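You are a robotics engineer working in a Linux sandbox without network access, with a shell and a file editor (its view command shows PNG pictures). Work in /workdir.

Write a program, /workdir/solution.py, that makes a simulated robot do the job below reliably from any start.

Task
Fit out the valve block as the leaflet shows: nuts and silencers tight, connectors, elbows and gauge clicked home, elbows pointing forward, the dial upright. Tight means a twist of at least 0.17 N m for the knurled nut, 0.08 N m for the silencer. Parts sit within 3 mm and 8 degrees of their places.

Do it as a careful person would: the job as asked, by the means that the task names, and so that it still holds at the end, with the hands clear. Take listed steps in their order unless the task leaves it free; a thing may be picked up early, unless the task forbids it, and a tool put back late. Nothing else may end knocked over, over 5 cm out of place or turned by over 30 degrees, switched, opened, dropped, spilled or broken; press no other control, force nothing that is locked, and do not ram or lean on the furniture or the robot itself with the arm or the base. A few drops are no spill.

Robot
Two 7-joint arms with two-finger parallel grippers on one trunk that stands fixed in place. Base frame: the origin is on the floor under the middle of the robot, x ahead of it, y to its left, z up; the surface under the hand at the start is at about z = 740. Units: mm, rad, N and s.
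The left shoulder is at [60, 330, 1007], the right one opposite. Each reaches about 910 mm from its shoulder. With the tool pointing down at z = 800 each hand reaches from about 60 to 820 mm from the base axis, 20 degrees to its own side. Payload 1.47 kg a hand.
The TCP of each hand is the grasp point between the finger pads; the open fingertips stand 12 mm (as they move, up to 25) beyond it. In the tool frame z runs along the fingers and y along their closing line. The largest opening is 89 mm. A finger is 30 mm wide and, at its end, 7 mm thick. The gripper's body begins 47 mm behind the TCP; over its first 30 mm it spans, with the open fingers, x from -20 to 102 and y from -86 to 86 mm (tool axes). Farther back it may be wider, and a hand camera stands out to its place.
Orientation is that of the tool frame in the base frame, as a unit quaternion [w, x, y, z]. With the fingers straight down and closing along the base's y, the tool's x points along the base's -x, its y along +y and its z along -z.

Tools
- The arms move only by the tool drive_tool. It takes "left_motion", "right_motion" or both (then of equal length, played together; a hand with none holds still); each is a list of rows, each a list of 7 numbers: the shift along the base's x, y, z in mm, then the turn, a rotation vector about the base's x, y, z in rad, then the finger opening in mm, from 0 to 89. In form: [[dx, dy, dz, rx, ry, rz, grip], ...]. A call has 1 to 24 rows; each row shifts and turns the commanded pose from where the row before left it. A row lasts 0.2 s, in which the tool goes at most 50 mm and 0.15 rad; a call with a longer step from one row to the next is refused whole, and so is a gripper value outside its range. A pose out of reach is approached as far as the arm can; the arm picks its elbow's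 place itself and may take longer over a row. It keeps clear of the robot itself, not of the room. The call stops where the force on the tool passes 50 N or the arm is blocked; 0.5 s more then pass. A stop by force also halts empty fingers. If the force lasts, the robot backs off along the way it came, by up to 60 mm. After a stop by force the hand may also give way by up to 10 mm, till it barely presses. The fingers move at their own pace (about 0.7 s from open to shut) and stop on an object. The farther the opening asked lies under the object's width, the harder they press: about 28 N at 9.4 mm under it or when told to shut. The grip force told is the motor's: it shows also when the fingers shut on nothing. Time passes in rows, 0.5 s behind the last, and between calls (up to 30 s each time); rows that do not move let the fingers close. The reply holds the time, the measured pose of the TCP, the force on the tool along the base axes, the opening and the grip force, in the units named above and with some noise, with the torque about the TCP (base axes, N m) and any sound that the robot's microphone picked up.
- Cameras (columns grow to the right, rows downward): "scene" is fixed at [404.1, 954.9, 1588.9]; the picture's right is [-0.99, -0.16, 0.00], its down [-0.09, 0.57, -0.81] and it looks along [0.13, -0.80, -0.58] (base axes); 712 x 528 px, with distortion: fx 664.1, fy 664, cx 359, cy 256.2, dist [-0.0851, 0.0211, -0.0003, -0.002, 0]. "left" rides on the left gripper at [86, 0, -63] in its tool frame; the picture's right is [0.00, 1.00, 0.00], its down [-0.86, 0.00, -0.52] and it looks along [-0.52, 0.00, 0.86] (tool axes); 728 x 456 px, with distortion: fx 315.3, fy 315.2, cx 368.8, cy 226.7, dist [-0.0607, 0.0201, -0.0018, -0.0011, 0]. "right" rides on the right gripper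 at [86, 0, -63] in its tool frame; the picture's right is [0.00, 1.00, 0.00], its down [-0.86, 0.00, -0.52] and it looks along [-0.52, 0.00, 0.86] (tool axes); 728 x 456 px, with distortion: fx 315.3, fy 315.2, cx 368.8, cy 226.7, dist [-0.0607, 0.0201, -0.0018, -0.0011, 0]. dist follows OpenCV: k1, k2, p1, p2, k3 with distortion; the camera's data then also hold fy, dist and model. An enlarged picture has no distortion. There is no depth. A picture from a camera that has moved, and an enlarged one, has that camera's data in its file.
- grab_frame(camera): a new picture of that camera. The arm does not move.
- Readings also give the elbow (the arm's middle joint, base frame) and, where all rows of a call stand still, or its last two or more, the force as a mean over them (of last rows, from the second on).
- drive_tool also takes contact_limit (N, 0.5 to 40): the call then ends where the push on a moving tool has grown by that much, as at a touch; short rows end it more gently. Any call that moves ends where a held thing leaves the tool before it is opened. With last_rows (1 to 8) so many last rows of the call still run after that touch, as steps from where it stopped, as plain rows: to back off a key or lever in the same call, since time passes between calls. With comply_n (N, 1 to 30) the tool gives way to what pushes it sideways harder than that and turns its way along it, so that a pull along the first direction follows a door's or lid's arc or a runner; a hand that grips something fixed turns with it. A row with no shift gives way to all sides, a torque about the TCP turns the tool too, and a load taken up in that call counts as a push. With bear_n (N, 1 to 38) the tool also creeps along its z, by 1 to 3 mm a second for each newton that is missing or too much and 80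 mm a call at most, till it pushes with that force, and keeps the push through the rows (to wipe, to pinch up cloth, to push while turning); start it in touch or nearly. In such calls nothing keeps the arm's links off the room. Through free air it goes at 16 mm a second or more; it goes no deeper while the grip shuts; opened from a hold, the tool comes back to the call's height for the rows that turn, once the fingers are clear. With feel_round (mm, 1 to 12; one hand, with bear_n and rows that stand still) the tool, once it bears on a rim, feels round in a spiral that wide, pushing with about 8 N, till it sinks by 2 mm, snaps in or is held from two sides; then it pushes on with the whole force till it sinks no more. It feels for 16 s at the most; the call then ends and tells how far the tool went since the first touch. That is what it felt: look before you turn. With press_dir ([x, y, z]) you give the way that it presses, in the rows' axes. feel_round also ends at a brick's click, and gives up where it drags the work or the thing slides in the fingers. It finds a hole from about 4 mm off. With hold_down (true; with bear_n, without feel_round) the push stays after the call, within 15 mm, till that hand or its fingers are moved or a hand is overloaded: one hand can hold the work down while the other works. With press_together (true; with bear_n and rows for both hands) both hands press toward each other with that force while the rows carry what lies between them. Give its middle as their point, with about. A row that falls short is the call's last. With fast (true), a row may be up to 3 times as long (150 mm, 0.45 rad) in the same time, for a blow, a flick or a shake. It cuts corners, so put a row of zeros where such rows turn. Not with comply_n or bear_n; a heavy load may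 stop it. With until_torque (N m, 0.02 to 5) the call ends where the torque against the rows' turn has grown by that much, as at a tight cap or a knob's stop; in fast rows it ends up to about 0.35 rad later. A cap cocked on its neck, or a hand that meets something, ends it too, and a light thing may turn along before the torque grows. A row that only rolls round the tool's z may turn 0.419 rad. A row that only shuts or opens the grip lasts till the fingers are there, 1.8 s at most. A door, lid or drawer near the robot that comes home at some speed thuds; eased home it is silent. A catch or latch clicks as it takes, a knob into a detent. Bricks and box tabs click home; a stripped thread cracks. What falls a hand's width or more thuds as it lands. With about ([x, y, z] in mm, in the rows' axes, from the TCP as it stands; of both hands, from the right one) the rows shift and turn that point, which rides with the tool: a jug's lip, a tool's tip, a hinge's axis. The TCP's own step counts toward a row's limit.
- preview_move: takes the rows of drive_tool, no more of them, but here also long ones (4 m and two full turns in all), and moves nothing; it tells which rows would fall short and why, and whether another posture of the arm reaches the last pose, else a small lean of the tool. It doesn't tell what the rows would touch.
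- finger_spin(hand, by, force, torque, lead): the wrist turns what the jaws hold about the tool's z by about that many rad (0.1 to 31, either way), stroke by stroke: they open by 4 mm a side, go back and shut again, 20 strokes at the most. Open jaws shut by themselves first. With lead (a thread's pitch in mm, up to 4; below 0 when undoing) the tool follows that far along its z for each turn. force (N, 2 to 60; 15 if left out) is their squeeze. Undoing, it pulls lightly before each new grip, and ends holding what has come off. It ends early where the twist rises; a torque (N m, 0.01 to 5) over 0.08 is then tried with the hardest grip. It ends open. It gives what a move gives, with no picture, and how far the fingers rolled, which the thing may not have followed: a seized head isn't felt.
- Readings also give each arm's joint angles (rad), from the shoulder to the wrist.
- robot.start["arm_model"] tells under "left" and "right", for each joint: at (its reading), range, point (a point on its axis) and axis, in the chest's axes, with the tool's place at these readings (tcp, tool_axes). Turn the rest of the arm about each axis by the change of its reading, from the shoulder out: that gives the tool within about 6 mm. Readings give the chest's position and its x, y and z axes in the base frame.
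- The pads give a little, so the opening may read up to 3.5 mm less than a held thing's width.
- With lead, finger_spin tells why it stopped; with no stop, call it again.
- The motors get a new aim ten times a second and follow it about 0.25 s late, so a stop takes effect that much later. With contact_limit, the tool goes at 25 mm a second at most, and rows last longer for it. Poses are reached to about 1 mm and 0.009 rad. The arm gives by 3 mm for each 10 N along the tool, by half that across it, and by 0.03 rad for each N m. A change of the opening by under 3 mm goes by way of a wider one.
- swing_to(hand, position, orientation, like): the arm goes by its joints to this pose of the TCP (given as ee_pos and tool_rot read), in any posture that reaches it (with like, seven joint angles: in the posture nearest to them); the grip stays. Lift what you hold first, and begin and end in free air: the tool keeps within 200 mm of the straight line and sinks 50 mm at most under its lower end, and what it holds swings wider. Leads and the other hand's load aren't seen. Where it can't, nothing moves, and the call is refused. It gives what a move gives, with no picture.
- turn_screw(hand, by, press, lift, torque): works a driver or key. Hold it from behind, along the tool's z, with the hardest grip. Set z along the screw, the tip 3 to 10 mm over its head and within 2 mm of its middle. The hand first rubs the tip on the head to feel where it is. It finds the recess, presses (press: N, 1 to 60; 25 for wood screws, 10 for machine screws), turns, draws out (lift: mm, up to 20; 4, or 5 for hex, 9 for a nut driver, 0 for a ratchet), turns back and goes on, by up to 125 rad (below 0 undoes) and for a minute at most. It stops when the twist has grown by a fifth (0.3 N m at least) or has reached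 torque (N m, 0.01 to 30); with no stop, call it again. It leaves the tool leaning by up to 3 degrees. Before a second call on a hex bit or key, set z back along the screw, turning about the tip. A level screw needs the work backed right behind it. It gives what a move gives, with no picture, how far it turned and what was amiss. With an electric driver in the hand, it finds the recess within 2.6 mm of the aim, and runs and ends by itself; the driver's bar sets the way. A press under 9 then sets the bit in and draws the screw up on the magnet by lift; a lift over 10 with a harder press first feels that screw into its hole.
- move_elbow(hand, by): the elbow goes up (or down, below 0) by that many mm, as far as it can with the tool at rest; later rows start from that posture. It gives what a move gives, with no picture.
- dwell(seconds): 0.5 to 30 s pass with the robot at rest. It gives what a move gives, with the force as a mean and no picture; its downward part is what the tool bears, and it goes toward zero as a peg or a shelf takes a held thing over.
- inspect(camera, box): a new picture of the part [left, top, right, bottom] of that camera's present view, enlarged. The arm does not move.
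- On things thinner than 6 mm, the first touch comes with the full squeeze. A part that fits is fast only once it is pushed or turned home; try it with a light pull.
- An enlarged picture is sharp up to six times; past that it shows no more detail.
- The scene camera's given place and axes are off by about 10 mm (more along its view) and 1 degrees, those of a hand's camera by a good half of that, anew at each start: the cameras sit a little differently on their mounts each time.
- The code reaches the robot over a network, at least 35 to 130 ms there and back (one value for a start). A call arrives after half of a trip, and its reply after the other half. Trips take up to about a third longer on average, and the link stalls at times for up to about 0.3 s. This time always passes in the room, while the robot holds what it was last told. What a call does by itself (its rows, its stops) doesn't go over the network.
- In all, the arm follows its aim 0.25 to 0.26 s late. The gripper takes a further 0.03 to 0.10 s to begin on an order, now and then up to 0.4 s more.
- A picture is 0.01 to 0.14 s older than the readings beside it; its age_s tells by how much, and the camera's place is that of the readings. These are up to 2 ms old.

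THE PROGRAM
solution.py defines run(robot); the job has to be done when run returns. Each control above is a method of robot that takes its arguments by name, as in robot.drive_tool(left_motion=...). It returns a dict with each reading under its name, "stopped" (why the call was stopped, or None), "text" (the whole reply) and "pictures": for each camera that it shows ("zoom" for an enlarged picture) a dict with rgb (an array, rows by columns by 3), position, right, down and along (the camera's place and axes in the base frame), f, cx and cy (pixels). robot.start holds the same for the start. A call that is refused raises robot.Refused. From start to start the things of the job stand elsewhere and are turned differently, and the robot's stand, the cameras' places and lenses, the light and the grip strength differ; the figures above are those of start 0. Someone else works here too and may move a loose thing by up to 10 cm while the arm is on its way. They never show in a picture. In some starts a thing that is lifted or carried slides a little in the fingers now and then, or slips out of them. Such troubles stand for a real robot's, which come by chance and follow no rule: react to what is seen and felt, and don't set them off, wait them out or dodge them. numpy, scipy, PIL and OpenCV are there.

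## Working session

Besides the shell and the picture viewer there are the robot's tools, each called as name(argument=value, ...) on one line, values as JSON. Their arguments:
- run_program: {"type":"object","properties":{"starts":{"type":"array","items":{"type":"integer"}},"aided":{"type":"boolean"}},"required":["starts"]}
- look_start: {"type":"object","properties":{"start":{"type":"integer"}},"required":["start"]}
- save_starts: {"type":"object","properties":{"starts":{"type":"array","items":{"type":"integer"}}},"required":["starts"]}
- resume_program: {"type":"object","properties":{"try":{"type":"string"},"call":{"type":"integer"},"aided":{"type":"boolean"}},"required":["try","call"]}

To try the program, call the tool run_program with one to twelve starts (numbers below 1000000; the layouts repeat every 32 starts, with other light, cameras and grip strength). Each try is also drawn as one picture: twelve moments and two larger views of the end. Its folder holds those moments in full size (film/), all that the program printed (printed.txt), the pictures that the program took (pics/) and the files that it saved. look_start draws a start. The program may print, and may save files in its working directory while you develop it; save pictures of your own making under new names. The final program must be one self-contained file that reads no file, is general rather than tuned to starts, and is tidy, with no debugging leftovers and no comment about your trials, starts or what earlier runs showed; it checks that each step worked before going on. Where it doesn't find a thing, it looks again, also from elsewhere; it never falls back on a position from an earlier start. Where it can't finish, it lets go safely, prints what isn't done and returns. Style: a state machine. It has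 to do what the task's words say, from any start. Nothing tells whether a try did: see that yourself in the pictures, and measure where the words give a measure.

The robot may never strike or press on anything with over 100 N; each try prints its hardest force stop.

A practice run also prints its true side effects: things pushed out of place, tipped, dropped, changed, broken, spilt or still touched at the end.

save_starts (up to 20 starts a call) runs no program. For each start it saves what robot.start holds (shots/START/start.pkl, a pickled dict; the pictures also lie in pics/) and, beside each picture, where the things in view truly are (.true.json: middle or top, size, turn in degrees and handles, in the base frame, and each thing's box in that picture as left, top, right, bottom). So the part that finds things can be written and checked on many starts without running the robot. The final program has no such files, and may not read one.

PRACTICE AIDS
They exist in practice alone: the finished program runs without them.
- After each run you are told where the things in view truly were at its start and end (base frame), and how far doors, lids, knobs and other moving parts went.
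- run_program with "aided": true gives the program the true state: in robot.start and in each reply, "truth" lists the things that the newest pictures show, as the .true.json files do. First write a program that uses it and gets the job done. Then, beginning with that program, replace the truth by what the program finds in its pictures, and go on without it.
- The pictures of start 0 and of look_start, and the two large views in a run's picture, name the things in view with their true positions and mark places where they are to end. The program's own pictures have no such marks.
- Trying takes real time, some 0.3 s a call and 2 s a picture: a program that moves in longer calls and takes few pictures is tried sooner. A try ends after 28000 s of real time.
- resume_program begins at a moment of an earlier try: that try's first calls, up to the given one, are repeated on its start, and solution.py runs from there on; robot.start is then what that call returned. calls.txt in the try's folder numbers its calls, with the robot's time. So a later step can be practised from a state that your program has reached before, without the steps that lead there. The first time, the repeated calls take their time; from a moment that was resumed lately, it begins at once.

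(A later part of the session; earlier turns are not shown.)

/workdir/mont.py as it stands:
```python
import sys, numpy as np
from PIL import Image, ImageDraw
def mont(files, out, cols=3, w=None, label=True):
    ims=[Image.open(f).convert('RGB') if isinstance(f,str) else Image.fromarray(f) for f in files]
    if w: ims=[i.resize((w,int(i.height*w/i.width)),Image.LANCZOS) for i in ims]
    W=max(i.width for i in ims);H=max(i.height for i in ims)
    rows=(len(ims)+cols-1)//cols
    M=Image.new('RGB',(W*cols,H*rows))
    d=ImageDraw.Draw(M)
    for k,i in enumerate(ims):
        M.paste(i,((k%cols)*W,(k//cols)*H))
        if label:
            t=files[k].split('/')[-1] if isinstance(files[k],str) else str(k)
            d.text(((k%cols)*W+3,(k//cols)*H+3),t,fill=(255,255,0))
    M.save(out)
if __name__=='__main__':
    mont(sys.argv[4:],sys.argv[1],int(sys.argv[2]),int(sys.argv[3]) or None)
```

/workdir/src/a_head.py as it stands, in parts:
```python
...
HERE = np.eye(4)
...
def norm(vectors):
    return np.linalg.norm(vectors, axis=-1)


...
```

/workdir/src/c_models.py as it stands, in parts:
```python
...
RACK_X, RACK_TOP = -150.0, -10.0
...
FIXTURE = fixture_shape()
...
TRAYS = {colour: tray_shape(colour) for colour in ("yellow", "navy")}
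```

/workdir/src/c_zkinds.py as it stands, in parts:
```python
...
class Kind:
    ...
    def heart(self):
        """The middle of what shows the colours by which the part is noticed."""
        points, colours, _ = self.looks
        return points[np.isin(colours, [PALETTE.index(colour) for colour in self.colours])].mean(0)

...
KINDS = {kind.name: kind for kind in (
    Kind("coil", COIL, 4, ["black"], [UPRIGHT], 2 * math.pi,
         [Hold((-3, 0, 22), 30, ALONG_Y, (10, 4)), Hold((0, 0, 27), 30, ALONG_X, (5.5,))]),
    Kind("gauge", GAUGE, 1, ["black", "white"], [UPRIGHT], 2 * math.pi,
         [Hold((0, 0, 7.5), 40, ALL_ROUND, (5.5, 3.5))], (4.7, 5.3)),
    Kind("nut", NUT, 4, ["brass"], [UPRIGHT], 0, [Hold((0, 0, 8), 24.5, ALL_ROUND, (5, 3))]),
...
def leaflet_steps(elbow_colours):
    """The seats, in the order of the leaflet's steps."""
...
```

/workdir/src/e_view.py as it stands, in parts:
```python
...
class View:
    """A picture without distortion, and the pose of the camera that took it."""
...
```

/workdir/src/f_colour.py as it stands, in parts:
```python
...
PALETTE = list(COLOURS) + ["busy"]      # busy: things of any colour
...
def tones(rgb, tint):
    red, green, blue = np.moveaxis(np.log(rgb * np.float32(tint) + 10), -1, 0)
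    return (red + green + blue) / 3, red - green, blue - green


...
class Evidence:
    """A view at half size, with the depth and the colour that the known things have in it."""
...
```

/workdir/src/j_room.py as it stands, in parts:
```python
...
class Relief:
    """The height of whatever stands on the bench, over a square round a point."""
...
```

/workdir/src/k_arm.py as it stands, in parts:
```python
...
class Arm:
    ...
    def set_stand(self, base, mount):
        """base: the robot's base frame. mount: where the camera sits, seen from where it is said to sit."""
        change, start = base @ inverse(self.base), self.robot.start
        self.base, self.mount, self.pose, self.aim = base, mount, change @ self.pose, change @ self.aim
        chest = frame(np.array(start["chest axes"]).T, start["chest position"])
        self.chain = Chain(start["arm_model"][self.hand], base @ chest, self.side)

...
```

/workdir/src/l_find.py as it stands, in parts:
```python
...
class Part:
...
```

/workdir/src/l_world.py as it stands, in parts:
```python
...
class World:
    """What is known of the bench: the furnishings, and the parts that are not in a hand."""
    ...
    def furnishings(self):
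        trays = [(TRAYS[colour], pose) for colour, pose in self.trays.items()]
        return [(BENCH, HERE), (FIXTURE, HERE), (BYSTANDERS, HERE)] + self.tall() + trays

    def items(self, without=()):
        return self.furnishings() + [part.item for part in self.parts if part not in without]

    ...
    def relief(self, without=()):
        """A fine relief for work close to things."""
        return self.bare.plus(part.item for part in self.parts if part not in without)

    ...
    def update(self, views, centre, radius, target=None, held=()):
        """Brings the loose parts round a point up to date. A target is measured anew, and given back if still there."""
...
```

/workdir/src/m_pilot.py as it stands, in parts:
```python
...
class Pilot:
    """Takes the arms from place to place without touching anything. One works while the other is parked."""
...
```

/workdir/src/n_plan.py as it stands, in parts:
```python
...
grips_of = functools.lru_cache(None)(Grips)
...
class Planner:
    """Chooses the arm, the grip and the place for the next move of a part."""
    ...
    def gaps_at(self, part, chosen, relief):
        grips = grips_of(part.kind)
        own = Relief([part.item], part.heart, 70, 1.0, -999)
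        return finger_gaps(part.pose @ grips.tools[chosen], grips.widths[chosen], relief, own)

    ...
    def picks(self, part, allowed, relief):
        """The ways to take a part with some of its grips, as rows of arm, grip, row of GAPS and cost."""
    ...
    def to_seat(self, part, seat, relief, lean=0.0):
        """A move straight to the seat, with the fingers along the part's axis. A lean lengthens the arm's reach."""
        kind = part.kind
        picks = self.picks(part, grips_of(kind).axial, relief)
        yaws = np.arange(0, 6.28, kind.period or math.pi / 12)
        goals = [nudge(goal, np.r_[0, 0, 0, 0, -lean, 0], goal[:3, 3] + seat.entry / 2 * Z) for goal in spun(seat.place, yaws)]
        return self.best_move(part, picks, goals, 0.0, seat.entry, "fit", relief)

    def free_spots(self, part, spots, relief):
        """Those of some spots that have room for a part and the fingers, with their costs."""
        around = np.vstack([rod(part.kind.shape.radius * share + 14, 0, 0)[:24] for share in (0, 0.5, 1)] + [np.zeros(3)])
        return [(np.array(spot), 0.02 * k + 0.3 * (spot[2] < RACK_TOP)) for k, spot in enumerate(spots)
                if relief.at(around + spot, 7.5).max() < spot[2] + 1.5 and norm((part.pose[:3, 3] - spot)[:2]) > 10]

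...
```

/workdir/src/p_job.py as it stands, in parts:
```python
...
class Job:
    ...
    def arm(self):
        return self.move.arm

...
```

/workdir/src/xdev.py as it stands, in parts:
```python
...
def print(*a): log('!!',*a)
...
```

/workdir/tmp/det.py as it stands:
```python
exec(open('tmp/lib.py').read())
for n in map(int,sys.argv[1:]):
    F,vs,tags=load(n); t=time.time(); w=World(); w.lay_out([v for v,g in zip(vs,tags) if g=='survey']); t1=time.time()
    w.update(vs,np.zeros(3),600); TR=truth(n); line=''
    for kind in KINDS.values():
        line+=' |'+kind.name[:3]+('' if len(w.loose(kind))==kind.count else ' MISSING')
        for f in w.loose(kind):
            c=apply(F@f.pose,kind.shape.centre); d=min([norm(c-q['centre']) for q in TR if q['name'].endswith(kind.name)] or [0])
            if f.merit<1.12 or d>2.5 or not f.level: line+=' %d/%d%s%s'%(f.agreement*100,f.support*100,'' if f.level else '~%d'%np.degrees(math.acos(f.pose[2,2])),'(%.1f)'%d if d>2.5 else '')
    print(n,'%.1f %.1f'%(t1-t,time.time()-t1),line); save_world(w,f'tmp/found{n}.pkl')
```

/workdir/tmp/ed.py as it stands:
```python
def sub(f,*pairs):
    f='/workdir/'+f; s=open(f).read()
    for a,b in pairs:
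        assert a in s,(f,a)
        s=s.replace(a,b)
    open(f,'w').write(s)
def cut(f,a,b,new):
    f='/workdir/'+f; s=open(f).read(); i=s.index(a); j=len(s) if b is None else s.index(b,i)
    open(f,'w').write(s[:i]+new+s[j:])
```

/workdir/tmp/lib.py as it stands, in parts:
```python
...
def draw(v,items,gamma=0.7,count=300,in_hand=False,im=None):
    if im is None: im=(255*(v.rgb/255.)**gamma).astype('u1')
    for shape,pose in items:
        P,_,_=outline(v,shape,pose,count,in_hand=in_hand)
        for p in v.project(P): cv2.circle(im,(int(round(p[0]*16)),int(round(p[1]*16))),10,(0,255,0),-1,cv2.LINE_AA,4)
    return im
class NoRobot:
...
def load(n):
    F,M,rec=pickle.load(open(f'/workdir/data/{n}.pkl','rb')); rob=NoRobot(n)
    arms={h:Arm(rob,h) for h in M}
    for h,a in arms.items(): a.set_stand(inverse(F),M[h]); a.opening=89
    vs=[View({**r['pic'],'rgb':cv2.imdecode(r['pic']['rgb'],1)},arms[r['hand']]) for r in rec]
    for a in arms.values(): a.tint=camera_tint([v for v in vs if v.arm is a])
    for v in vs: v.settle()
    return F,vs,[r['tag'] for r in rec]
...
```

```bash
cd /workdir; d=runs/014_start0; sed -n '49,112p' $d/log.txt | cut -c1-260 | sed 's/the silencer at y = //; s/STOP stopped in row/STOP/; s/the force on the tool changed by as much as was asked/F/'
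```

```text
# choose None call 45 cpu 22
# examine 130 call 45 cpu 22
    46 swing r  t75 [-399.4 -222.4  311. ]  F [ 0.4 -0.4  0.3] Tz -0.02 w 89.00 q7 -2.4  
    47 swing l  t78 [ 75.9 322.3 117.5]  F [ 0.6  0.2 -0.3] Tz 0.02 w 88.70 q7 -2.5  
    pic 48 l eye [ -3. 288. 178.] at [102. 333.  -8.]
    49 swing l  t80 [ 95.2 348.6  81.9]  F [0.7 0.3 0.2] Tz 0.00 w 88.70 q7 -1.2  
    pic 50 l eye [121. 288. 162.] at [102. 333.  -8.]
    fit silencer 2 0.93 [-0.68 -0.05  0.53] [ 0.01 -0.01  3.61]
  part [101.31 332.55  -7.26] tilt 0 True 0.96 0.93 move left hole 18 (6.0, 6.0) lean [15. 15.] tool [ 3.59 -2.07 38.45] goal [-150.  135.  -10.]
# approach 130 call 50 cpu 24
    51 drive l  t83 [ 95.3 348.6  81.4]  F [-1.  -0.9  0.4] Tz 0.03 w 29.40 q7 -1.2  | left joints allow a turn about the tool's z of: [2.094, -4.538]
    52 swing l  t84 [ 99.9 336.3  71.7]  F [-0.1  0.  -0.9] Tz 0.03 w 29.40 q7 -1.3  
    53 swing l  t85 [100.1 336.6  46.5]  F [ 0.1  0.  -0.6] Tz 0.00 w 29.40 q7 -1.3  
    pic 54 l eye [121. 273. 127.] at [101. 333.  -7.]
    fit silencer 1 0.88 [-0.05  0.18 -0.08] [ 0.01  0.01 -2.84]
    fit silencer 3 0.92 [ 0.04 -0.19  0.25] [0.02 0.   0.6 ]
# grasp 130 call 54 cpu 24
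    55 swing l  t86 [100.1 336.5  46.5]  F [-1.2  0.6 -0.3] Tz -0.01 w 29.40 q7 -1.3  
    56 drive l {'contact_limit': 5} t88 [100.8 336.8  15.8]  F [ 0.4 -0.1  0.6] Tz -0.04 w 29.40 q7 -1.3  | left joints allow a turn about the tool's z of: [1.92, -4.538]
    57 drive l  t89 [100.8 336.7  15.6]  F [0.  0.5 0.3] Tz 0.00 w 18.20 q7 -1.3  | left joints allow a turn about the tool's z of: [1.92, -4.538]
    58 drive l {'contact_limit': 15} t90 [100.2 335.2  22.6] rel [251.17 196.04  -5.42] F [ 0.  -0.2 -0.3] Tz 0.00 w 18.20 q7 -1.3  | left joints allow a turn about the tool's z of: [1.92, -4.538]
    59 swing l  t91 [100.  335.4  86.8] rel [250.95 196.23  58.78] F [-0.1  0.8 -1.4] Tz 0.02 w 18.20 q7 -1.3  
# carry 130 call 59 cpu 24
    60 swing l  t94 [-153.2  137.1   90.9] rel [ 0.44  0.18 62.79] F [ 0.3 -0.1  0.2] Tz 0.01 w 18.20 q7 0.1  
    61 swing l  t94 [-154.   136.8   50.4] rel [-0.41 -0.16 22.29] F [-0.7 -0.3  0.2] Tz 0.00 w 18.20 q7 0.2  
# aim 130 call 61 cpu 24
    pic 62 l eye [-95. 105. 130.] at [-150.  135.    8.]
    fit silencer hand 0.85 [-0.82 -0.04  0.09] [-0.01 -0.7  -0.11]
    fit fixture 1 1.00 [-0.38 -0.13 -0.16] [-0.01 -0.01  0.01]
# lower 130 call 62 cpu 24
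    63 swing l  t95 [-153.9  136.3   38. ] rel [-0.44 -0.34  9.79] F [ 0.  -0.6 -0.2] Tz -0.03 w 18.20 q7 0.2  
    64 swing l  t96 [-153.8  136.    38.1] rel [-0.26 -0.66  9.9 ] F [0.3 0.2 0. ] Tz -0.03 w 18.20 q7 0.2  
    65 swing l  t97 [-153.8  136.1   38.1] rel [-0.26 -0.56  9.9 ] F [-0.4 -0.4 -0.3] Tz 0.00 w 18.20 q7 0.2  
    66 swing l  t98 [-153.8  136.1   38.1] rel [-0.26 -0.56  9.9 ] F [-0.3 -0.3  0.5] Tz -0.01 w 18.20 q7 0.2  
    67 drive l {'contact_limit': 4} t100 [-153.6  136.8   28.7] rel [-0.07  0.16  0.5 ] F [-0.1  0.5  0.8] Tz -0.01 w 18.20 q7 0.2 STOP 7 (left hand): F; the commanded pose now lies on the row'
# release 130 call 67 cpu 24
    68 drive l  t101 [-153.7  136.8   28.6]  F [-0.4  0.2 -0.5] Tz -0.04 w 30.50 q7 0.2  | left joints allow a turn about the tool's z of: [3.84, -3.665]
    69 drive l {'contact_limit': 15} t103 [-154.1  137.8   59.1]  F [-0.4 -0.3  0.3] Tz 0.00 w 30.50 q7 0.2  | left joints allow a turn about the tool's z of: [3.84, -3.665]
    70 swing l  t104 [-154.5  137.8   76.2]  F [-0.2 -0.5 -0.7] Tz 0.01 w 30.50 q7 0.2  
# choose 130 call 70 cpu 24
# examine 130 call 70 cpu 24
    71 swing l  t108 [-400.9  537.9  312.2]  F [-0.2  0.4 -0.2] Tz -0.01 w 30.50 q7 -2.7  
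    72 swing r  t110 [-157.1  136.2   96.5]  F [0.3 0.7 0.1] Tz -0.01 w 89.00 q7 -2.4  
    pic 73 r eye [-236.  150.  157.] at [-150.  135.    6.]
    74 swing r  t113 [-149.3  141.9   97.2]  F [-0.4  0.3  1.1] Tz -0.02 w 89.00 q7 -0.8  
    pic 75 r eye [-137.  220.  157.] at [-150.  135.    6.]
    fit silencer 2 0.88 [-0.32  0.56 -0.19] [ 0.   -0.01  1.44]
    fit silencer 2 0.45 [0.01 0.72 0.08] [-0.02 -0.   -0.23]
    fit silencer 2 0.91 [ 0.03  0.02 -0.14] [ 0.   -0.48  2.93]
    fit silencer 2 0.49 [-0.28  0.23 -0.45] [-1.69 -2.55  2.93]
    fit silencer 2 0.35 [ 0.23  0.25 -0.36] [-0.81 -1.33  1.63]
    fit silencer 2 0.32 [ 0.06  0.15 -0.41] [-1.57  2.4  -1.2 ]
    fit silencer 2 0.37 [ 0.37 -0.1  -0.28] [ 0.61  2.85 -0.49]
    fit gauge 1 0.34 [0.49 0.2  0.  ] [-0.   -0.   -0.24]
    fit gauge 1 0.35 [ 0.88 -1.29 -2.78] [-0.23 -2.22  1.59]
    fit gauge 1 0.37 [ 0.01 -0.89 -1.98] [-0.73 -1.41 -0.23]
    fit gauge 1 0.37 [-0.28 -2.75 -3.06] [-3.67  3.99 -2.1 ]
    fit gauge 1 0.41 [ 0.15 -1.25 -4.13] [ 4.82  0.51 -3.22]
    fit silencer 1 0.42 [ 2.49 -0.85  0.01] [-0.   -0.01  0.39]
    fit silencer 1 0.53 [ 0.33 -0.25 -0.08] [ 0.42 -1.    0.81]
    fit silencer 1 0.36 [-0.11 -0.   -0.67] [-0.13 -1.01 -0.37]
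    fit silencer 1 0.54 [-0.2  -0.15 -0.46] [-4.05 -1.09 -1.56]
    fit silencer 1 0.44 [-0.63  0.18  1.04] [ 5.18 -2.82  1.87]
!! 130: there is no way to take the part
```

```bash
cd /workdir; d=runs/014_start0; sed -n '996,1025p;1358,1379p' $d/log.txt | sed 's/STOP stopped in row/STOP/; s/the force on the tool changed by as much as was asked/F/; s/; the commanded pose now lies[^|]*//' | cut -c1-420; sed -n '1521,2000p' $d/log.txt | grep -E '^!!|^  part' | cut -c1-230 | head -20
```

```text
    fit nut hand 0.97 [-0.43  0.2   0.32] [ 0.    0.26 -0.11]
    fit fixture 1 0.93 [-0.06  0.18  0.32] [-0.02  0.   -0.02]
# lower the nut at y = 81 call 404 cpu 65
    405 swing r  t561 [28.2 82.4 77.2] rel [-0.25  0.6  14.64] F [1.3 0.3 0.7] Tz 0.00 w 24.10 q7 -0.1  
    406 swing r  t562 [28.2 82.  76.5] rel [-0.3   0.18 13.95] F [-0.1 -0.1 -0.8] Tz 0.02 w 24.10 q7 -0.1  
    407 swing r  t563 [28.3 82.  76.5] rel [-0.2   0.18 13.94] F [ 0.9 -0.1 -0.4] Tz 0.02 w 24.10 q7 -0.1  
    408 drive r {'contact_limit': 4} t565 [28.7 81.6 69.4] rel [ 0.3  -0.17  6.84] F [ 0.1 -0.1  0. ] Tz -0.01 w 24.10 q7 -0.1 STOP 7 (right hand): F
# screw the nut at y = 81 call 408 cpu 65
    409 drive r {'bear_n': 5} t569 [28.3 81.2 68.6] rel [0.54 1.02 6.05] F [1.3 1.9 3.5] Tz 0.00 w 23.80 q7 2.3  
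    410 drive r {'contact_limit': 4} t571 [28.3 81.1 68.6] rel [0.54 0.92 6.05] F [0.6 1.7 0.7] Tz -0.02 w 23.80 q7 2.3 STOP 6 (right hand): F
    411 drive r {'contact_limit': 6} t572 [28.2 81.1 68.6] rel [0.56 0.93 6.05] F [ 2.9  1.8 -1. ] Tz -0.05 w 23.80 q7 2.3  
# tighten the nut at y = 81 call 411 cpu 65
    412 drive r  t573 [28.2 81.1 68.6]  F [-0.2  0.3  0.4] Tz 0.03 w 36.10 q7 2.3  
    413 swing r  t574 [28.2 80.9 64.1]  F [ 0.1  0.3 -0.1] Tz 0.01 w 36.10 q7 2.4  
    414 finge r {'by': 12, 'torque': 0.25} t621 [28.5 80.9 60.2]  F [ 0.  -0.6 -0.9] Tz -0.02 w 35.50 q7 1.8  | fingers rolled: 12.008 / strokes: 5
    415 swing r  t623 [27.7 81.2 63.5]  F [-0.7  0.2  1.3] Tz 0.00 w 35.50 q7 2.4  
    416 finge r {'by': 12, 'torque': 0.25} t670 [28.5 81.3 61.5]  F [ 0.5 -0.2 -0.4] Tz 0.01 w 37.30 q7 1.8  | fingers rolled: 12.008 / strokes: 5
    417 swing r  t672 [27.1 80.5 62.6]  F [ 0.5 -0.2 -0.5] Tz 0.00 w 37.30 q7 2.4  
    418 swing r  t673 [27.7 80.7 63.5]  F [-0.1  0.3 -0.5] Tz 0.03 w 37.30 q7 2.4  
    419 swing r  t674 [27.7 80.7 63.5]  F [ 0.3  0.6 -0.7] Tz -0.01 w 37.30 q7 2.4  
    420 swing r  t674 [27.7 80.7 63.5]  F [-0.2  0.3 -0.1] Tz 0.03 w 37.30 q7 2.4  
    421 finge r {'by': 12, 'torque': 0.25} t731 [28.5 81.4 60.8]  F [-0.3 -0.1  0.9] Tz 0.01 w 35.70 q7 0.9 STOP the twist at the wrist rose to the torque asked for | fingers rolled: 11.519 / strokes: 6
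# check the nut at y = 81 call 421 cpu 66
    422 drive r {'contact_limit': 15} t733 [28.9 81.6 78.1]  F [-0.5 -0.1 -0.6] Tz 0.00 w 35.70 q7 0.9  
    423 swing r  t734 [28.4 81.  82.9]  F [ 0.5 -0.3 -0.3] Tz -0.03 w 35.70 q7 0.9  
    424 drive r  t735 [28.4 80.9 83.1]  F [ 0.6 -0.5 -0.6] Tz 0.00 w 88.90 q7 0.9  
    pic 425 r eye [ 95.  42. 143.] at [28. 81. 41.]
    fit nut 1 0.98 [-0.16  0.07 -0.49] [-0.01 -0.01 -2.23]
!! check the nut at y = 81 0.98 0.37 0.00 [-0.21  0.25 -0.17]
# choose the nut at y = 81 call 425 cpu 66
    fit coil 1 0.94 [-1.18  0.59 -0.28] [-0.   -0.    0.08]
# lower the connector at y = 81 call 606 cpu 76
    607 swing r  t1391 [-12.1  81.3  51.8] rel [ 0.4  -0.35 10.54] F [-0.7 -0.5 -0.2] Tz 0.01 w 21.90 q7 0.4  
    608 swing r  t1392 [-11.6  81.1  51.5] rel [ 0.84 -0.55 10.22] F [-0.1 -0.8 -0.2] Tz 0.00 w 21.90 q7 0.4  
    609 swing r  t1392 [-11.6  81.1  51.6] rel [ 0.84 -0.55 10.32] F [0.2 0.4 0. ] Tz -0.01 w 21.90 q7 0.4  
    610 swing r  t1393 [-11.6  81.2  51.5] rel [ 0.84 -0.45 10.22] F [ 0.  -0.4 -0.4] Tz -0.03 w 21.90 q7 0.4  
    611 drive r {'contact_limit': 4} t1395 [-12.1  81.8  40.7] rel [ 0.44  0.17 -0.54] F [-2.5 -0.7  0. ] Tz 0.00 w 21.90 q7 0.4 STOP 6 (right hand): F| heard: snap
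# click the connector at y = 81 call 611 cpu 76
    612 drive r {'contact_limit': 15} t1397 [-12.1  81.8  40.7] rel [ 0.44  0.15 -0.54] F [-3.4 -2.3  8.8] Tz -0.05 w 21.90 q7 0.4  
    613 drive r  t1398 [-12.   81.8  40.8] rel [ 0.42  0.17 -0.48] F [-0.4 -0.9 -1.8] Tz 0.05 w 21.90 q7 0.4  
    614 drive r {'contact_limit': 4} t1400 [-12.4  82.2  41.6] rel [0.08 0.57 0.34] F [ 0.2 -0.8  1. ] Tz 0.04 w 21.90 q7 0.4 STOP 3 (right hand): F| heard: pop
    615 drive r {'contact_limit': 6} t1400 [-12.4  81.8  41.6] rel [-0.15  0.18  0.27] F [-0.5  0.9  1.4] Tz 0.02 w 21.90 q7 0.4  
# release the connector at y = 81 call 615 cpu 76
    616 drive r  t1401 [-11.9  81.3  40. ]  F [-0.8 -0.6  0. ] Tz -0.02 w 34.50 q7 0.4  | heard: snap
# check the connector at y = 81 call 616 cpu 76
    617 drive r {'contact_limit': 15} t1403 [-12.5  80.4  68.1]  F [-0.8 -0.6  0.3] Tz -0.01 w 34.50 q7 0.4  
    618 swing r  t1404 [-11.6  80.5  73.5]  F [-0.3 -0.4 -0.3] Tz -0.03 w 34.50 q7 0.4  
    619 drive r  t1405 [-11.7  80.3  73.2]  F [ 0.1 -0.6  0.1] Tz -0.01 w 88.20 q7 0.4  
    pic 620 r eye [ 67.  80. 132.] at [-3. 82. 23.]
    fit connector 1 0.94 [-0.11  0.12  0.69] [-0.01 -0.04  0.61]
!! check the connector at y = 81 0.94 1.56 0.01 [-1.28  0.77  0.4 ]
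# choose the connector at y = 81 call 620 cpu 76
  part [-184.57 -365.65  -18.55] tilt 0 True 0.84 0.90 move right ground 22 (6.0, 6.0) lean [30. 30.] tool [ 9.98 -0.   30.29] goal [-150.02   66.99  -10.  ]
  part [-150.39   67.26    1.16] tilt 0 True 0.91 0.86 move right fit 22 (6.0, 6.0) lean [0. 0.] tool [-5.    0.   28.96] goal [ -2.   -81.06  12.  ]
!! check the connector at y = -81 0.90 1.28 0.01 [ 0.32  0.68 -1.03]
  part [-230.21  231.44  -23.1 ] tilt 90 True 0.75 0.96 move left ground 26.60 (6.0, 6.0) lean [0. 0.] tool [-6.3  20.33 17.  ] goal [-140.76   59.07   -3.  ]
  part [-149.94   65.91   -3.46] tilt 90 True 0.70 0.88 move right ground 26.60 (6.0, 6.0) lean [0. 0.] tool [-6.3  20.33 17.  ] goal [-138.51   71.03   -3.  ]
  part [-150.69   67.61   -3.02] tilt 90 True 0.63 0.92 move right ground 26.60 (6.0, 6.0) lean [0. 0.] tool [-6.3  20.33 17.  ] goal [-138.51   71.03   -3.  ]
  part [-150.29   67.81   -3.07] tilt 90 True 0.54 0.85 move right ground 26.60 (6.0, 6.0) lean [0. 0.] tool [-6.3  20.33 17.  ] goal [-138.51   71.03   -3.  ]
  part [-150.6    67.93   -2.94] tilt 90 True 0.57 0.93 move right ground 26.60 (6.0, 6.0) lean [0. 0.] tool [-6.3  20.33 17.  ] goal [-138.51   71.03   -3.  ]
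  part [-151.     67.11   -3.2 ] tilt 90 True 0.61 0.91 move right ground 26.60 (6.0, 6.0) lean [0. 0.] tool [-6.3  20.33 17.  ] goal [-138.51   71.03   -3.  ]
  part [-150.06   67.74   -2.91] tilt 90 True 0.61 0.91 move right ground 26.60 (6.0, 6.0) lean [0. 0.] tool [-6.3  20.33 17.  ] goal [-138.51   71.03   -3.  ]
  part [-151.02   67.1    -3.28] tilt 90 True 0.57 0.90 move right ground 26.60 (6.0, 6.0) lean [0. 0.] tool [-6.3  20.33 17.  ] goal [-138.51   71.03   -3.  ]
  part [-150.54   67.22   -3.13] tilt 90 True 0.62 0.89 move right ground 26.60 (6.0, 6.0) lean [0. 0.] tool [-6.3  20.33 17.  ] goal [-138.51   71.03   -3.  ]
  part [-150.07   66.74   -3.24] tilt 91 True 0.54 0.93 move right ground 26.60 (6.0, 6.0) lean [0. 0.] tool [-6.3  20.33 17.  ] goal [-138.51   71.03   -3.  ]
  part [-149.89   67.53   -3.19] tilt 90 True 0.58 0.89 move right ground 26.60 (6.0, 6.0) lean [0. 0.] tool [-6.3  20.33 17.  ] goal [-138.51   71.03   -3.  ]
```

```bash
cd /workdir; d=runs/014_start0; sed -n '1362p' $d/log.txt | cut -c150-700; grep -o 'STOP.*' $d/log.txt | sed 's/[0-9.]\+/N/g' | sort | uniq -c | sort -rn | head -5 | cut -c1-400
cat >> tmp/lib.py <<'EOF'
class Run:
    """A finished try, for looking into offline."""
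    def __init__(s,d):
        s.d=d if os.path.isdir(d) else '/workdir/runs/'+d; s.n=int(d.split('start')[1]); s.__dict__.update(pickle.load(open(s.d+'/ev.pkl','rb')))
        s.views={e['call']:e for e in s.ev if e['what']=='view'}; s.fits=[e for e in s.ev if e['what']=='fit']
        s.w=World(); s.w.leaflet,s.w.trays=s.leaflet,s.trays
        rob=NoRobot(0)
        if hasattr(s,'start'): rob.start={**s.start,'pictures':rob.start['pictures']}
        s.p=Pilot(rob,s.w)
        for a,m,t in zip(s.p.arms,s.mounts,s.tints): a.set_stand(s.base,m); a.tint=t
        s.w.ground=Relief([(FIXTURE,HERE)]+[(TRAYS[c],p) for c,p in s.trays.items()],(0,60),500,2.0); s.w.bare=Relief(s.w.furnishings()[1:],(0,50),600,1.5)
        s.pl=Planner(s.w,s.p); s.seats=leaflet_steps(['blue','red','blue','red'])
    def at(s,call):
        e=s.views[min(c for c in s.views if c>=call)]; s.w.parts=[Part(KINDS[a],p,l,seat=f or None) for a,p,l,f in e['parts']]; s.w.overview_key=None
        for q in s.seats: q.part=next((p for p in s.w.parts if p.seat and p.kind is q.kind and norm((p.pose-q.pose)[:3,3])<5),None)
        return next((q for q in s.seats if str(q)==e['seat']),None)
    def near(s,pt): return min(s.w.parts,key=lambda p:norm((p.heart-np.r_[pt[:2],0])[:2]))
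    def view(s,call):
        e=s.views[call]; a=s.p.arms[e['hand']=='left']; a.opening=e['opening']; t=e['told']
        rgb=cv2.imread(glob.glob(s.d+'/pics/%03d_zoom.png'%call)[0])[...,::-1].copy()
        return View(dict(rgb=rgb,f=e['f'],cx=e['c'][0],cy=e['c'][1],position=t[:3,3],right=t[:3,0],down=t[:3,1],along=t[:3,2]),a)
EOF
ls $d/pics | sort -n | head -8; cat > tmp/t1.py <<'EOF'
exec(open('tmp/lib.py').read())
r=Run('014_start0'); seat=r.at(76); part=r.near([-150,135]); rel=r.w.relief([part]); print(part.pose,seat)
g=grips_of(part.kind); print(len(r.pl.picks(part,g.axial,rel)),len(r.pl.picks(part,True,rel)), r.pl.to_seat(part,seat,rel))
print(r.pl.gaps_at(part,np.flatnonzero(g.axial),rel))
print([ (p.kind.name,p.heart.round()) for p in r.w.parts if norm(p.heart-[28,130,0])<100])
EOF
python tmp/t1.py
```

```text
    650 STOP stopped in row N (right hand): the force on the tool changed by as much as was asked; the commanded pose now lies on the row's line, as far along as the tool got 
      5 STOP stopped in row N (left hand): the force on the tool changed by as much as was asked; the commanded pose now lies on the row's line, as far along as the tool got | left joints allow a turn about the tool's z of: [N, -N]
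      4 STOP the twist at the wrist rose to the torque asked for | fingers rolled: N / strokes: N
      1 STOP stopped in row N (right hand): the force on the tool changed by as much as was asked; the commanded pose now lies on the row's line, as far along as the tool got | heard: snap
      1 STOP stopped in row N (right hand): the force on the tool changed by as much as was asked; the commanded pose now lies on the row's line, as far along as the tool got | heard: pop
000_left.json
000_left.png
000_right.json
000_right.png
000_scene.json
000_scene.png
003_zoom.json
003_zoom.png
[[  -1.      0.02    0.   -150.77]
 [  -0.02   -1.     -0.    135.59]
 [   0.     -0.      1.     -9.86]
 [   0.      0.      0.      1.  ]] the silencer at y = 130
0 0 None
[-1 -1 -1 -1 -1 -1 -1 -1 -1 -1 -1 -1 -1 -1 -1 -1 -1 -1 -1 -1 -1 -1 -1 -1 -1 -1 -1 -1 -1 -1 -1 -1 -1 -1 -1 -1 -1 -1 -1 -1 -1 -1 -1 -1 -1 -1 -1 -1 -1 -1 -1 -1 -1 -1 -1 -1
 -1 -1 -1 -1 -1 -1 -1 -1 -1 -1 -1 -1 -1 -1 -1 -1 -1 -1 -1 -1 -1 -1 -1 -1 -1 -1 -1 -1 -1 -1 -1 -1 -1 -1 -1 -1 -1 -1 -1 -1 -1 -1 -1 -1 -1 -1 -1 -1 -1 -1 -1 -1 -1 -1 -1 -1
 -1 -1 -1 -1 -1 -1 -1 -1 -1 -1 -1 -1 -1 -1 -1 -1 -1 -1 -1 -1 -1 -1 -1 -1 -1 -1 -1 -1 -1 -1 -1 -1 -1 -1 -1 -1 -1 -1 -1 -1 -1 -1 -1 -1 -1 -1 -1 -1 -1 -1 -1 -1 -1 -1 -1 -1
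 -1 -1 -1 -1 -1 -1 -1 -1 -1 -1 -1 -1 -1 -1 -1 -1 -1 -1 -1 -1 -1 -1 -1 -1 -1 -1 -1 -1 -1 -1 -1 -1 -1 -1 -1 -1 -1 -1 -1 -1 -1 -1 -1 -1 -1 -1 -1 -1 -1 -1 -1 -1 -1 -1 -1 -1
 -1 -1 -1 -1 -1 -1 -1 -1 -1 -1 -1 -1 -1 -1 -1 -1]
[('coil', array([ 82.,  75., -16.])), ('blue elbow', array([ 65., 220., -16.]))]
```

```bash
cd /workdir; cat > tmp/t1.py <<'EOF'
exec(open('tmp/lib.py').read())
r=Run('014_start0'); seat=r.at(76); part=r.near([-150,135])
print([ (p.kind.name,p.heart.round(),p.level) for p in r.w.parts if p.kind.name in('silencer','gauge') or norm(p.heart-[-150,130,0])<70])
r.at(48); print([ (p.kind.name,p.heart.round(),p.level) for p in r.w.parts])
mont([draw(r.view(c),[p.item for p in (r.at(76) and r.w.parts) if norm(p.heart-[-150,130,0])<70]) for c in (73,75)],'tmp/m.png',2)
EOF
python tmp/t1.py
```

```text
[('coil', array([-85., 146., -16.]), True), ('gauge', array([-103.,   13.,   -2.]), True), ('silencer', array([-151.,  136.,    5.]), True), ('silencer', array([-141.,  137.,    3.]), False)]
[('coil', array([-85., 146., -16.]), True), ('coil', array([-125.,  386.,  -16.]), True), ('coil', array([ 82.,  75., -16.]), True), ('coil', array([-126.,  215.,  -12.]), True), ('gauge', array([-103.,   13.,   -2.]), True), ('nut', array([ -54., -368.,  -23.]), True), ('nut', array([  84., -353.,  -23.]), True), ('nut', array([-219., -275.,  -23.]), True), ('nut', array([ -76., -304.,  -19.]), True), ('red elbow', array([-227., -123.,  -23.]), True), ('red elbow', array([-213., -181.,  -23.]), True), ('blue elbow', array([-230.,  232.,  -23.]), True), ('blue elbow', array([ 65., 220., -16.]), False), ('silencer', array([ 24., 169.,  -8.]), True), ('silencer', array([102., 333.,  -8.]), True), ('connector', array([ -74., -113.,  -18.]), True), ('connector', array([-157., -302.,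  -14.]), True), ('connector', array([-185., -365.,  -18.]), True), ('connector', array([ 160., -279.,  -19.]), True)]Traceback (most recent call last):
  File "/workdir/tmp/t1.py", line 5, in <module>
    mont([draw(r.view(c),[p.item for p in (r.at(76) and r.w.parts) if norm(p.heart-[-150,130,0])<70]) for c in (73,75)],'tmp/m.png',2)
               ~~~~~~^^^
  File "<string>", line 62, in view
IndexError: list index out of range
```

View /workdir/tmp/m.png

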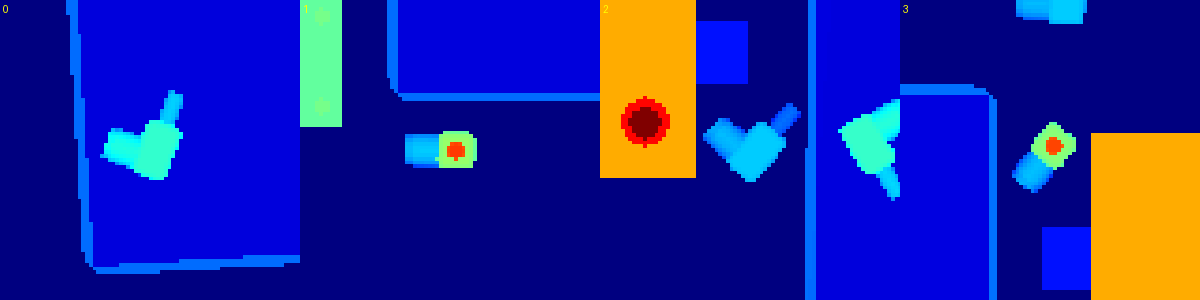

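```bash
cd /workdir; d=runs/014_start0; ls $d/pics | grep png | sort -n | sed -n '4,32p' | tr '\n' ' '; grep -E '^    pic' $d/log.txt | head -29 | awk '{print $2}' | tr '\n' ' '; grep -n -m1 'examine the blue elbow' $d/log.txt; cat > tmp/t1.py <<'EOF'
exec(open('tmp/lib.py').read())
r=Run('014_start0'); c=min(c for c,e in r.views.items() if 'elbow' in e['seat']); seat=r.at(c); part=r.near([-230,231]); rel=r.w.relief([part])
print(c,seat,part.kind.name,part.pose)
pk=r.pl.picks(part,True,rel); print(len(pk)); print(r.pl.free_spots(part,[(RACK_X,y,RACK_TOP) for y in (90,45,0,-45)],rel))
g=grips_of(part.kind); T=part.pose@g.tools[pk[:,1].astype(int)]; U=g.tools[pk[:,1].astype(int)]
print(np.unique(np.round(np.degrees(np.arccos(-np.c_[T[:,2,2],U[:,2,2]].clip(-1,1)))/5)*5,axis=0,return_counts=True))
EOF
python tmp/t1.py
```

```text
003_zoom.png 006_zoom.png 008_zoom.png 011_zoom.png 013_zoom.png 015_zoom.png 018_zoom.png 020_zoom.png 022_zoom.png 024_zoom.png 028_zoom.png 031_zoom.png 033_zoom.png 036_zoom.png 038_zoom.png 040_zoom.png 043_zoom.png 045_zoom.png 047_zoom.png 049_zoom.png 053_zoom.png 057_zoom.png 059_zoom.png 064_zoom.png 073_zoom.png 087_zoom.png 089_zoom.png 092_zoom.png 094_zoom.png 3 5 7 9 11 13 15 17 19 21 24 26 28 30 32 34 36 38 40 42 45 48 50 54 62 73 75 77 79 1611:# examine the blue elbow at y = 81 call 756 cpu 82
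759 the blue elbow at y = 81 blue elbow [[  -0.84   -0.     -0.55 -225.59]
 [  -0.55    0.      0.84  220.3 ]
 [  -0.      1.     -0.    -23.17]
 [   0.      0.      0.      1.  ]]
189
[]
(array([[  0.,  90.],
       [ 15.,  75.],
       [ 15.,  90.],
       [ 15., 105.],
       [ 30.,  60.],
       [ 30.,  90.],
       [ 30., 120.],
       [ 45.,  45.],
       [ 45.,  90.],
       [ 45., 135.],
       [ 60.,  30.],
       [ 60.,  90.]]), array([104,  24,  16,  14,   8,   7,   4,   2,   2,   4,   2,   2]))
```

```bash
cd /workdir; python - <<'EOF'
exec(open('/workdir/tmp/ed.py').read())
sub('tmp/lib.py',("cv2.imread(glob.glob(s.d+'/pics/%03d_zoom.png'%call)[0])","cv2.imread(s.files[sorted(s.views).index(call)])"),
("        s.w=World();","        s.files=sorted(glob.glob(s.d+'/pics/*_zoom.png'),key=lambda f:int(os.path.basename(f).split('_')[0]))\n        s.w=World();"))
EOF
cat > tmp/t1.py <<'EOF'
exec(open('tmp/lib.py').read())
r=Run('014_start0'); seat=r.at(759)
print([ (p.kind.name,p.heart.round().tolist(),p.level) for p in r.w.parts if not p.seat])
r.at(76)
ims=[draw(r.view(c),[p.item for p in r.w.parts if norm(p.heart-[-150,130,0])<70]) for c in (73,75)]
for c in sorted(r.views):
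    if 600<c<760 and len(ims)<4:
        r.at(c+1)
        g=[p for p in r.w.parts if not p.seat and p.kind.name=='silencer' and abs(p.heart[1]-135)>20 and abs(p.heart[0]+150)<40]
        if g: print(c,g[0].heart); ims.append(draw(r.view(c),[p.item for p in g]))
mont(ims,'tmp/m.png',2)
EOF
python tmp/t1.py
```

```text
[('gauge', [-103.0, 13.0, -2.0], True), ('red elbow', [-227.0, -123.0, -23.0], True), ('red elbow', [-213.0, -181.0, -23.0], True), ('blue elbow', [-230.0, 232.0, -23.0], True), ('blue elbow', [65.0, 220.0, -16.0], False), ('silencer', [-150.0, 135.0, 5.0], False), ('silencer', [-130.0, -28.0, -13.0], False)]
606 [-130.04  -28.19  -12.9 ]
620 [-130.04  -28.19  -12.9 ]
```

View /workdir/tmp/m.png

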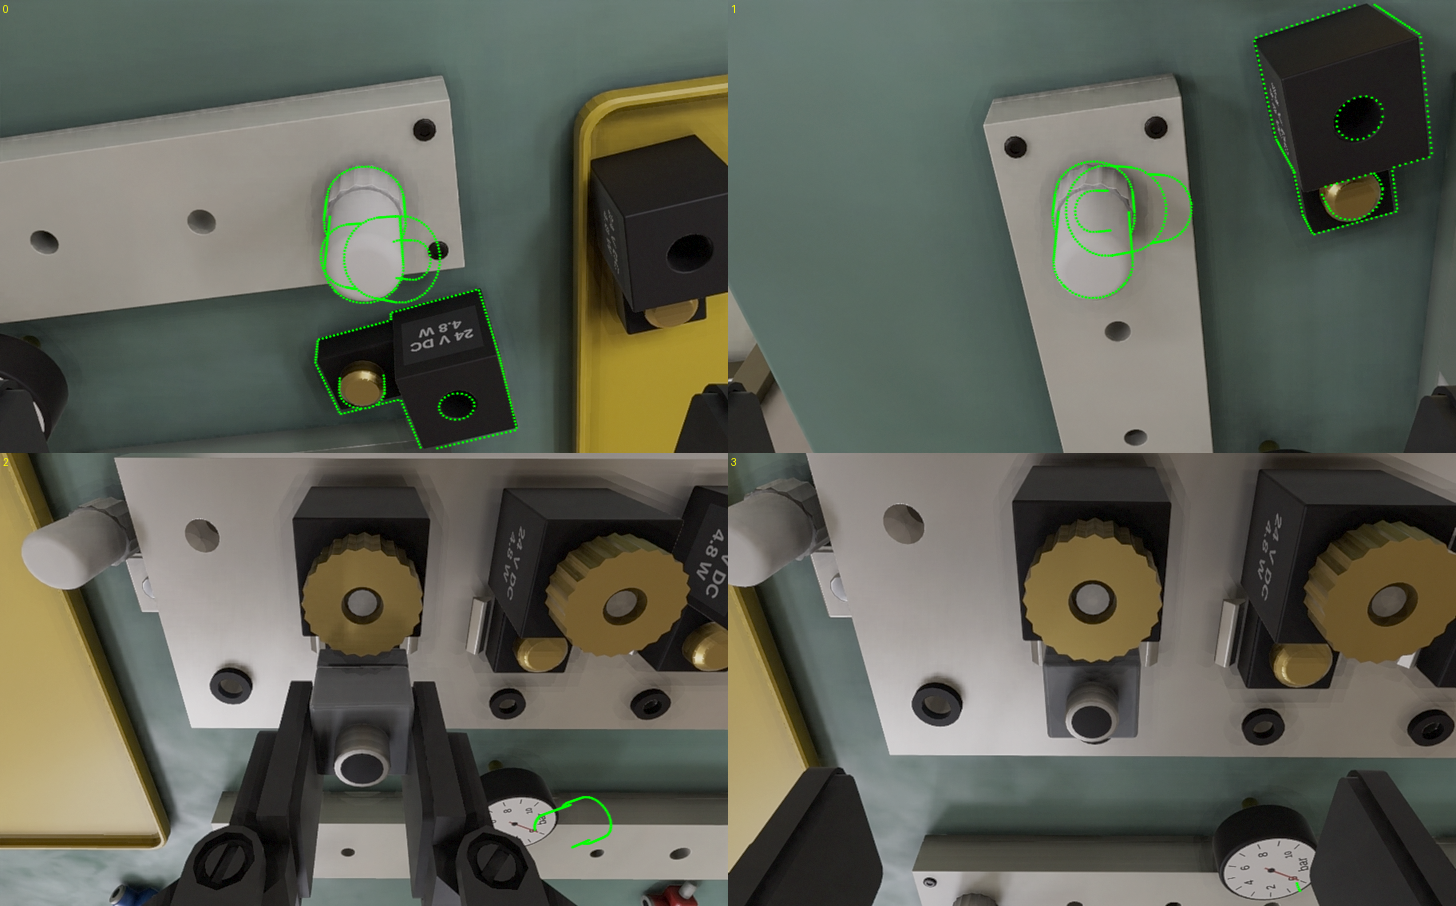

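```bash
cd /workdir; cat > tmp/t1.py <<'EOF'
exec(open('tmp/lib.py').read())
r=Run('014_start0')
for c in sorted(r.views)[:140:4]:
    r.at(max(c,48)); v=r.view(c); e=Evidence(v,r.w.items()); t=tones(v.rgb[:452:2,:728:2],v.tint); s=''
    for col in ('bench','cream','metal','yellow'):
        m=(e.colours==PALETTE.index(col))&(e.depth>0)
        s+='  %s '%col[:3]+('%.2f %5.2f %5.2f'%tuple(np.median(x[m]) for x in t) if m.sum()>500 else ' '*16)
    print('%4d'%c,v.arm.hand[0],'mean %3d'%v.rgb.mean(),s)
EOF
python tmp/t1.py; cat tmp/all.sh; sh tmp/all.sh
```

```text
   3 r mean  76   ben 4.43 -0.21 -0.15  cre 5.21  0.04 -0.13  met 4.85  0.09 -0.17  yel 4.66  0.20 -1.32
  11 r mean  62   ben 4.43 -0.21 -0.14  cre 5.10  0.04 -0.13  met 4.72  0.08 -0.17  yel                 
  19 r mean  60   ben 4.42 -0.21 -0.15  cre 5.24  0.03 -0.12  met 4.88  0.06 -0.14  yel                 
  28 l mean 104   ben 4.54 -0.17 -0.12  cre 5.23  0.05 -0.12  met 4.73  0.10 -0.17  yel 4.88  0.19 -0.85
  36 l mean 103   ben 4.47 -0.19 -0.13  cre                   met 4.68  0.09 -0.15  yel 4.74  0.19 -0.84
  45 r mean  91   ben 4.37 -0.22 -0.16  cre                   met                   yel                 
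  62 l mean  77   ben 4.57 -0.17 -0.13  cre 4.95  0.05 -0.13  met                   yel 4.54  0.20 -0.75
  79 r mean  67   ben 4.61 -0.17 -0.13  cre 5.08  0.04 -0.14  met                   yel 3.83  0.23 -0.83
  87 r mean  64   ben 4.38 -0.22 -0.15  cre 5.05  0.04 -0.14  met 4.06 -0.10 -0.16  yel 4.48  0.20 -1.27
  95 r mean  75   ben 4.68 -0.17 -0.13  cre 5.12  0.04 -0.14  met                   yel 3.69  0.21 -0.74
 103 r mean  74   ben 4.67 -0.17 -0.13  cre 5.10  0.04 -0.14  met                   yel 3.68  0.20 -0.74
 111 r mean  76   ben 4.69 -0.17 -0.13  cre 5.13  0.04 -0.14  met                   yel 3.71  0.20 -0.74
 119 r mean  76   ben 4.62 -0.19 -0.14  cre 5.10  0.04 -0.14  met                   yel 4.11  0.18 -0.71
 127 r mean  80   ben 4.58 -0.21 -0.15  cre 5.21  0.04 -0.14  met 4.43 -0.08 -0.17  yel 4.68  0.20 -1.16
 135 r mean  74   ben 4.59 -0.20 -0.14  cre 5.09  0.04 -0.14  met                   yel                 
 143 r mean  77   ben 4.63 -0.19 -0.14  cre 5.11  0.04 -0.14  met                   yel 4.08  0.18 -0.71
 151 r mean  75   ben 4.61 -0.19 -0.14  cre 5.09  0.04 -0.14  met                   yel 4.10  0.18 -0.72
 159 r mean  78   ben 4.71 -0.17 -0.13  cre 5.15  0.04 -0.14  met                   yel 3.72  0.21 -0.76
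 167 r mean  69   ben 4.44 -0.21 -0.15  cre 5.12  0.04 -0.14  met 4.13 -0.11 -0.16  yel 4.55  0.20 -1.25
 175 r mean  71   ben 4.63 -0.17 -0.13  cre 5.06  0.04 -0.14  met                   yel 3.62  0.21 -0.74
 183 r mean  58   ben 4.32 -0.22 -0.16  cre 5.00  0.04 -0.14  met 4.13 -0.03 -0.17  yel 4.13  0.24 -1.23
 191 r mean  74   ben 4.46 -0.21 -0.15  cre                   met 4.86  0.06 -0.14  yel                 
 201 l mean  92   ben 4.54 -0.19 -0.13  cre 5.11  0.05 -0.13  met 4.62  0.10 -0.17  yel 4.61  0.21 -1.19
 209 l mean  94   ben 4.68 -0.19 -0.13  cre 4.90  0.05 -0.14  met 4.60  0.11 -0.18  yel 4.61  0.21 -1.26
 225 l mean  75   ben 4.33 -0.14 -0.11  cre 4.92  0.05 -0.11  met 4.40 -0.09 -0.13  yel                 
 256 r mean  68   ben 4.08 -0.16 -0.15  cre 3.76 -0.00 -0.19  met 4.84  0.05 -0.14  yel 5.05  0.15 -0.56
 287 r mean  62   ben 4.01 -0.17 -0.16  cre                   met 4.77  0.06 -0.16  yel                 
 309 r mean  58   ben 4.34 -0.19 -0.16  cre                   met 5.01  0.05 -0.11  yel                 
 336 r mean  77   ben 4.63 -0.18 -0.13  cre 5.13  0.04 -0.13  met                   yel                 
 359 l mean 100   ben 4.52 -0.19 -0.15  cre 4.96  0.05 -0.14  met                   yel 4.63  0.21 -1.25
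 368 r mean  62   ben 4.48 -0.21 -0.15  cre 5.19  0.04 -0.13  met 4.72  0.08 -0.16  yel 4.90  0.17 -0.88
 376 r mean  63   ben 4.40 -0.21 -0.14  cre 5.15  0.03 -0.13  met 4.49  0.04 -0.15  yel                 
 385 l mean  97   ben 4.53 -0.20 -0.14  cre                   met 4.46  0.10 -0.16  yel 4.65  0.21 -1.10
 396 r mean  54   ben 4.57 -0.23 -0.15  cre                   met                   yel                 
 431 r mean  60   ben 4.23 -0.18 -0.18  cre                   met                   yel                 
(python3 tmp/det.py 0 2 3 4 5 > tmp/o1 2>&1 & python3 tmp/det.py 6 7 8 9 10 11 > tmp/o2 2>&1; wait); cat tmp/o1 tmp/o2
0 3.5 11.6  |coi |gau |nut |red |blu 46/70~97 |sil |con
2 3.4 7.6  |coi |gau |nut |red 55/97~101 |blu |sil |con
3 3.1 6.9  |coi |gau |nut |red |blu 61/90~79 |sil |con
4 3.4 4.9  |coi |gau |nut |red |blu |sil |con
5 3.1 6.1  |coi |gau |nut |red 23/76 |blu |sil |con
6 3.5 12.4  |coi |gau 87/90~51 |nut |red |blu |sil |con
7 3.4 6.2  |coi |gau |nut |red 67/88~104 |blu |sil |con
8 3.4 5.8  |coi |gau |nut |red 44/87~94 |blu |sil |con
9 3.4 5.8  |coi 68/91~0 |gau |nut |red |blu 56/78~94 |sil |con
10 3.5 7.0  |coi |gau |nut |red |blu 65/78~79 |sil 90/94~46 |con
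11 3.1 5.5  |coi |gau |nut |red |blu |sil |con
```

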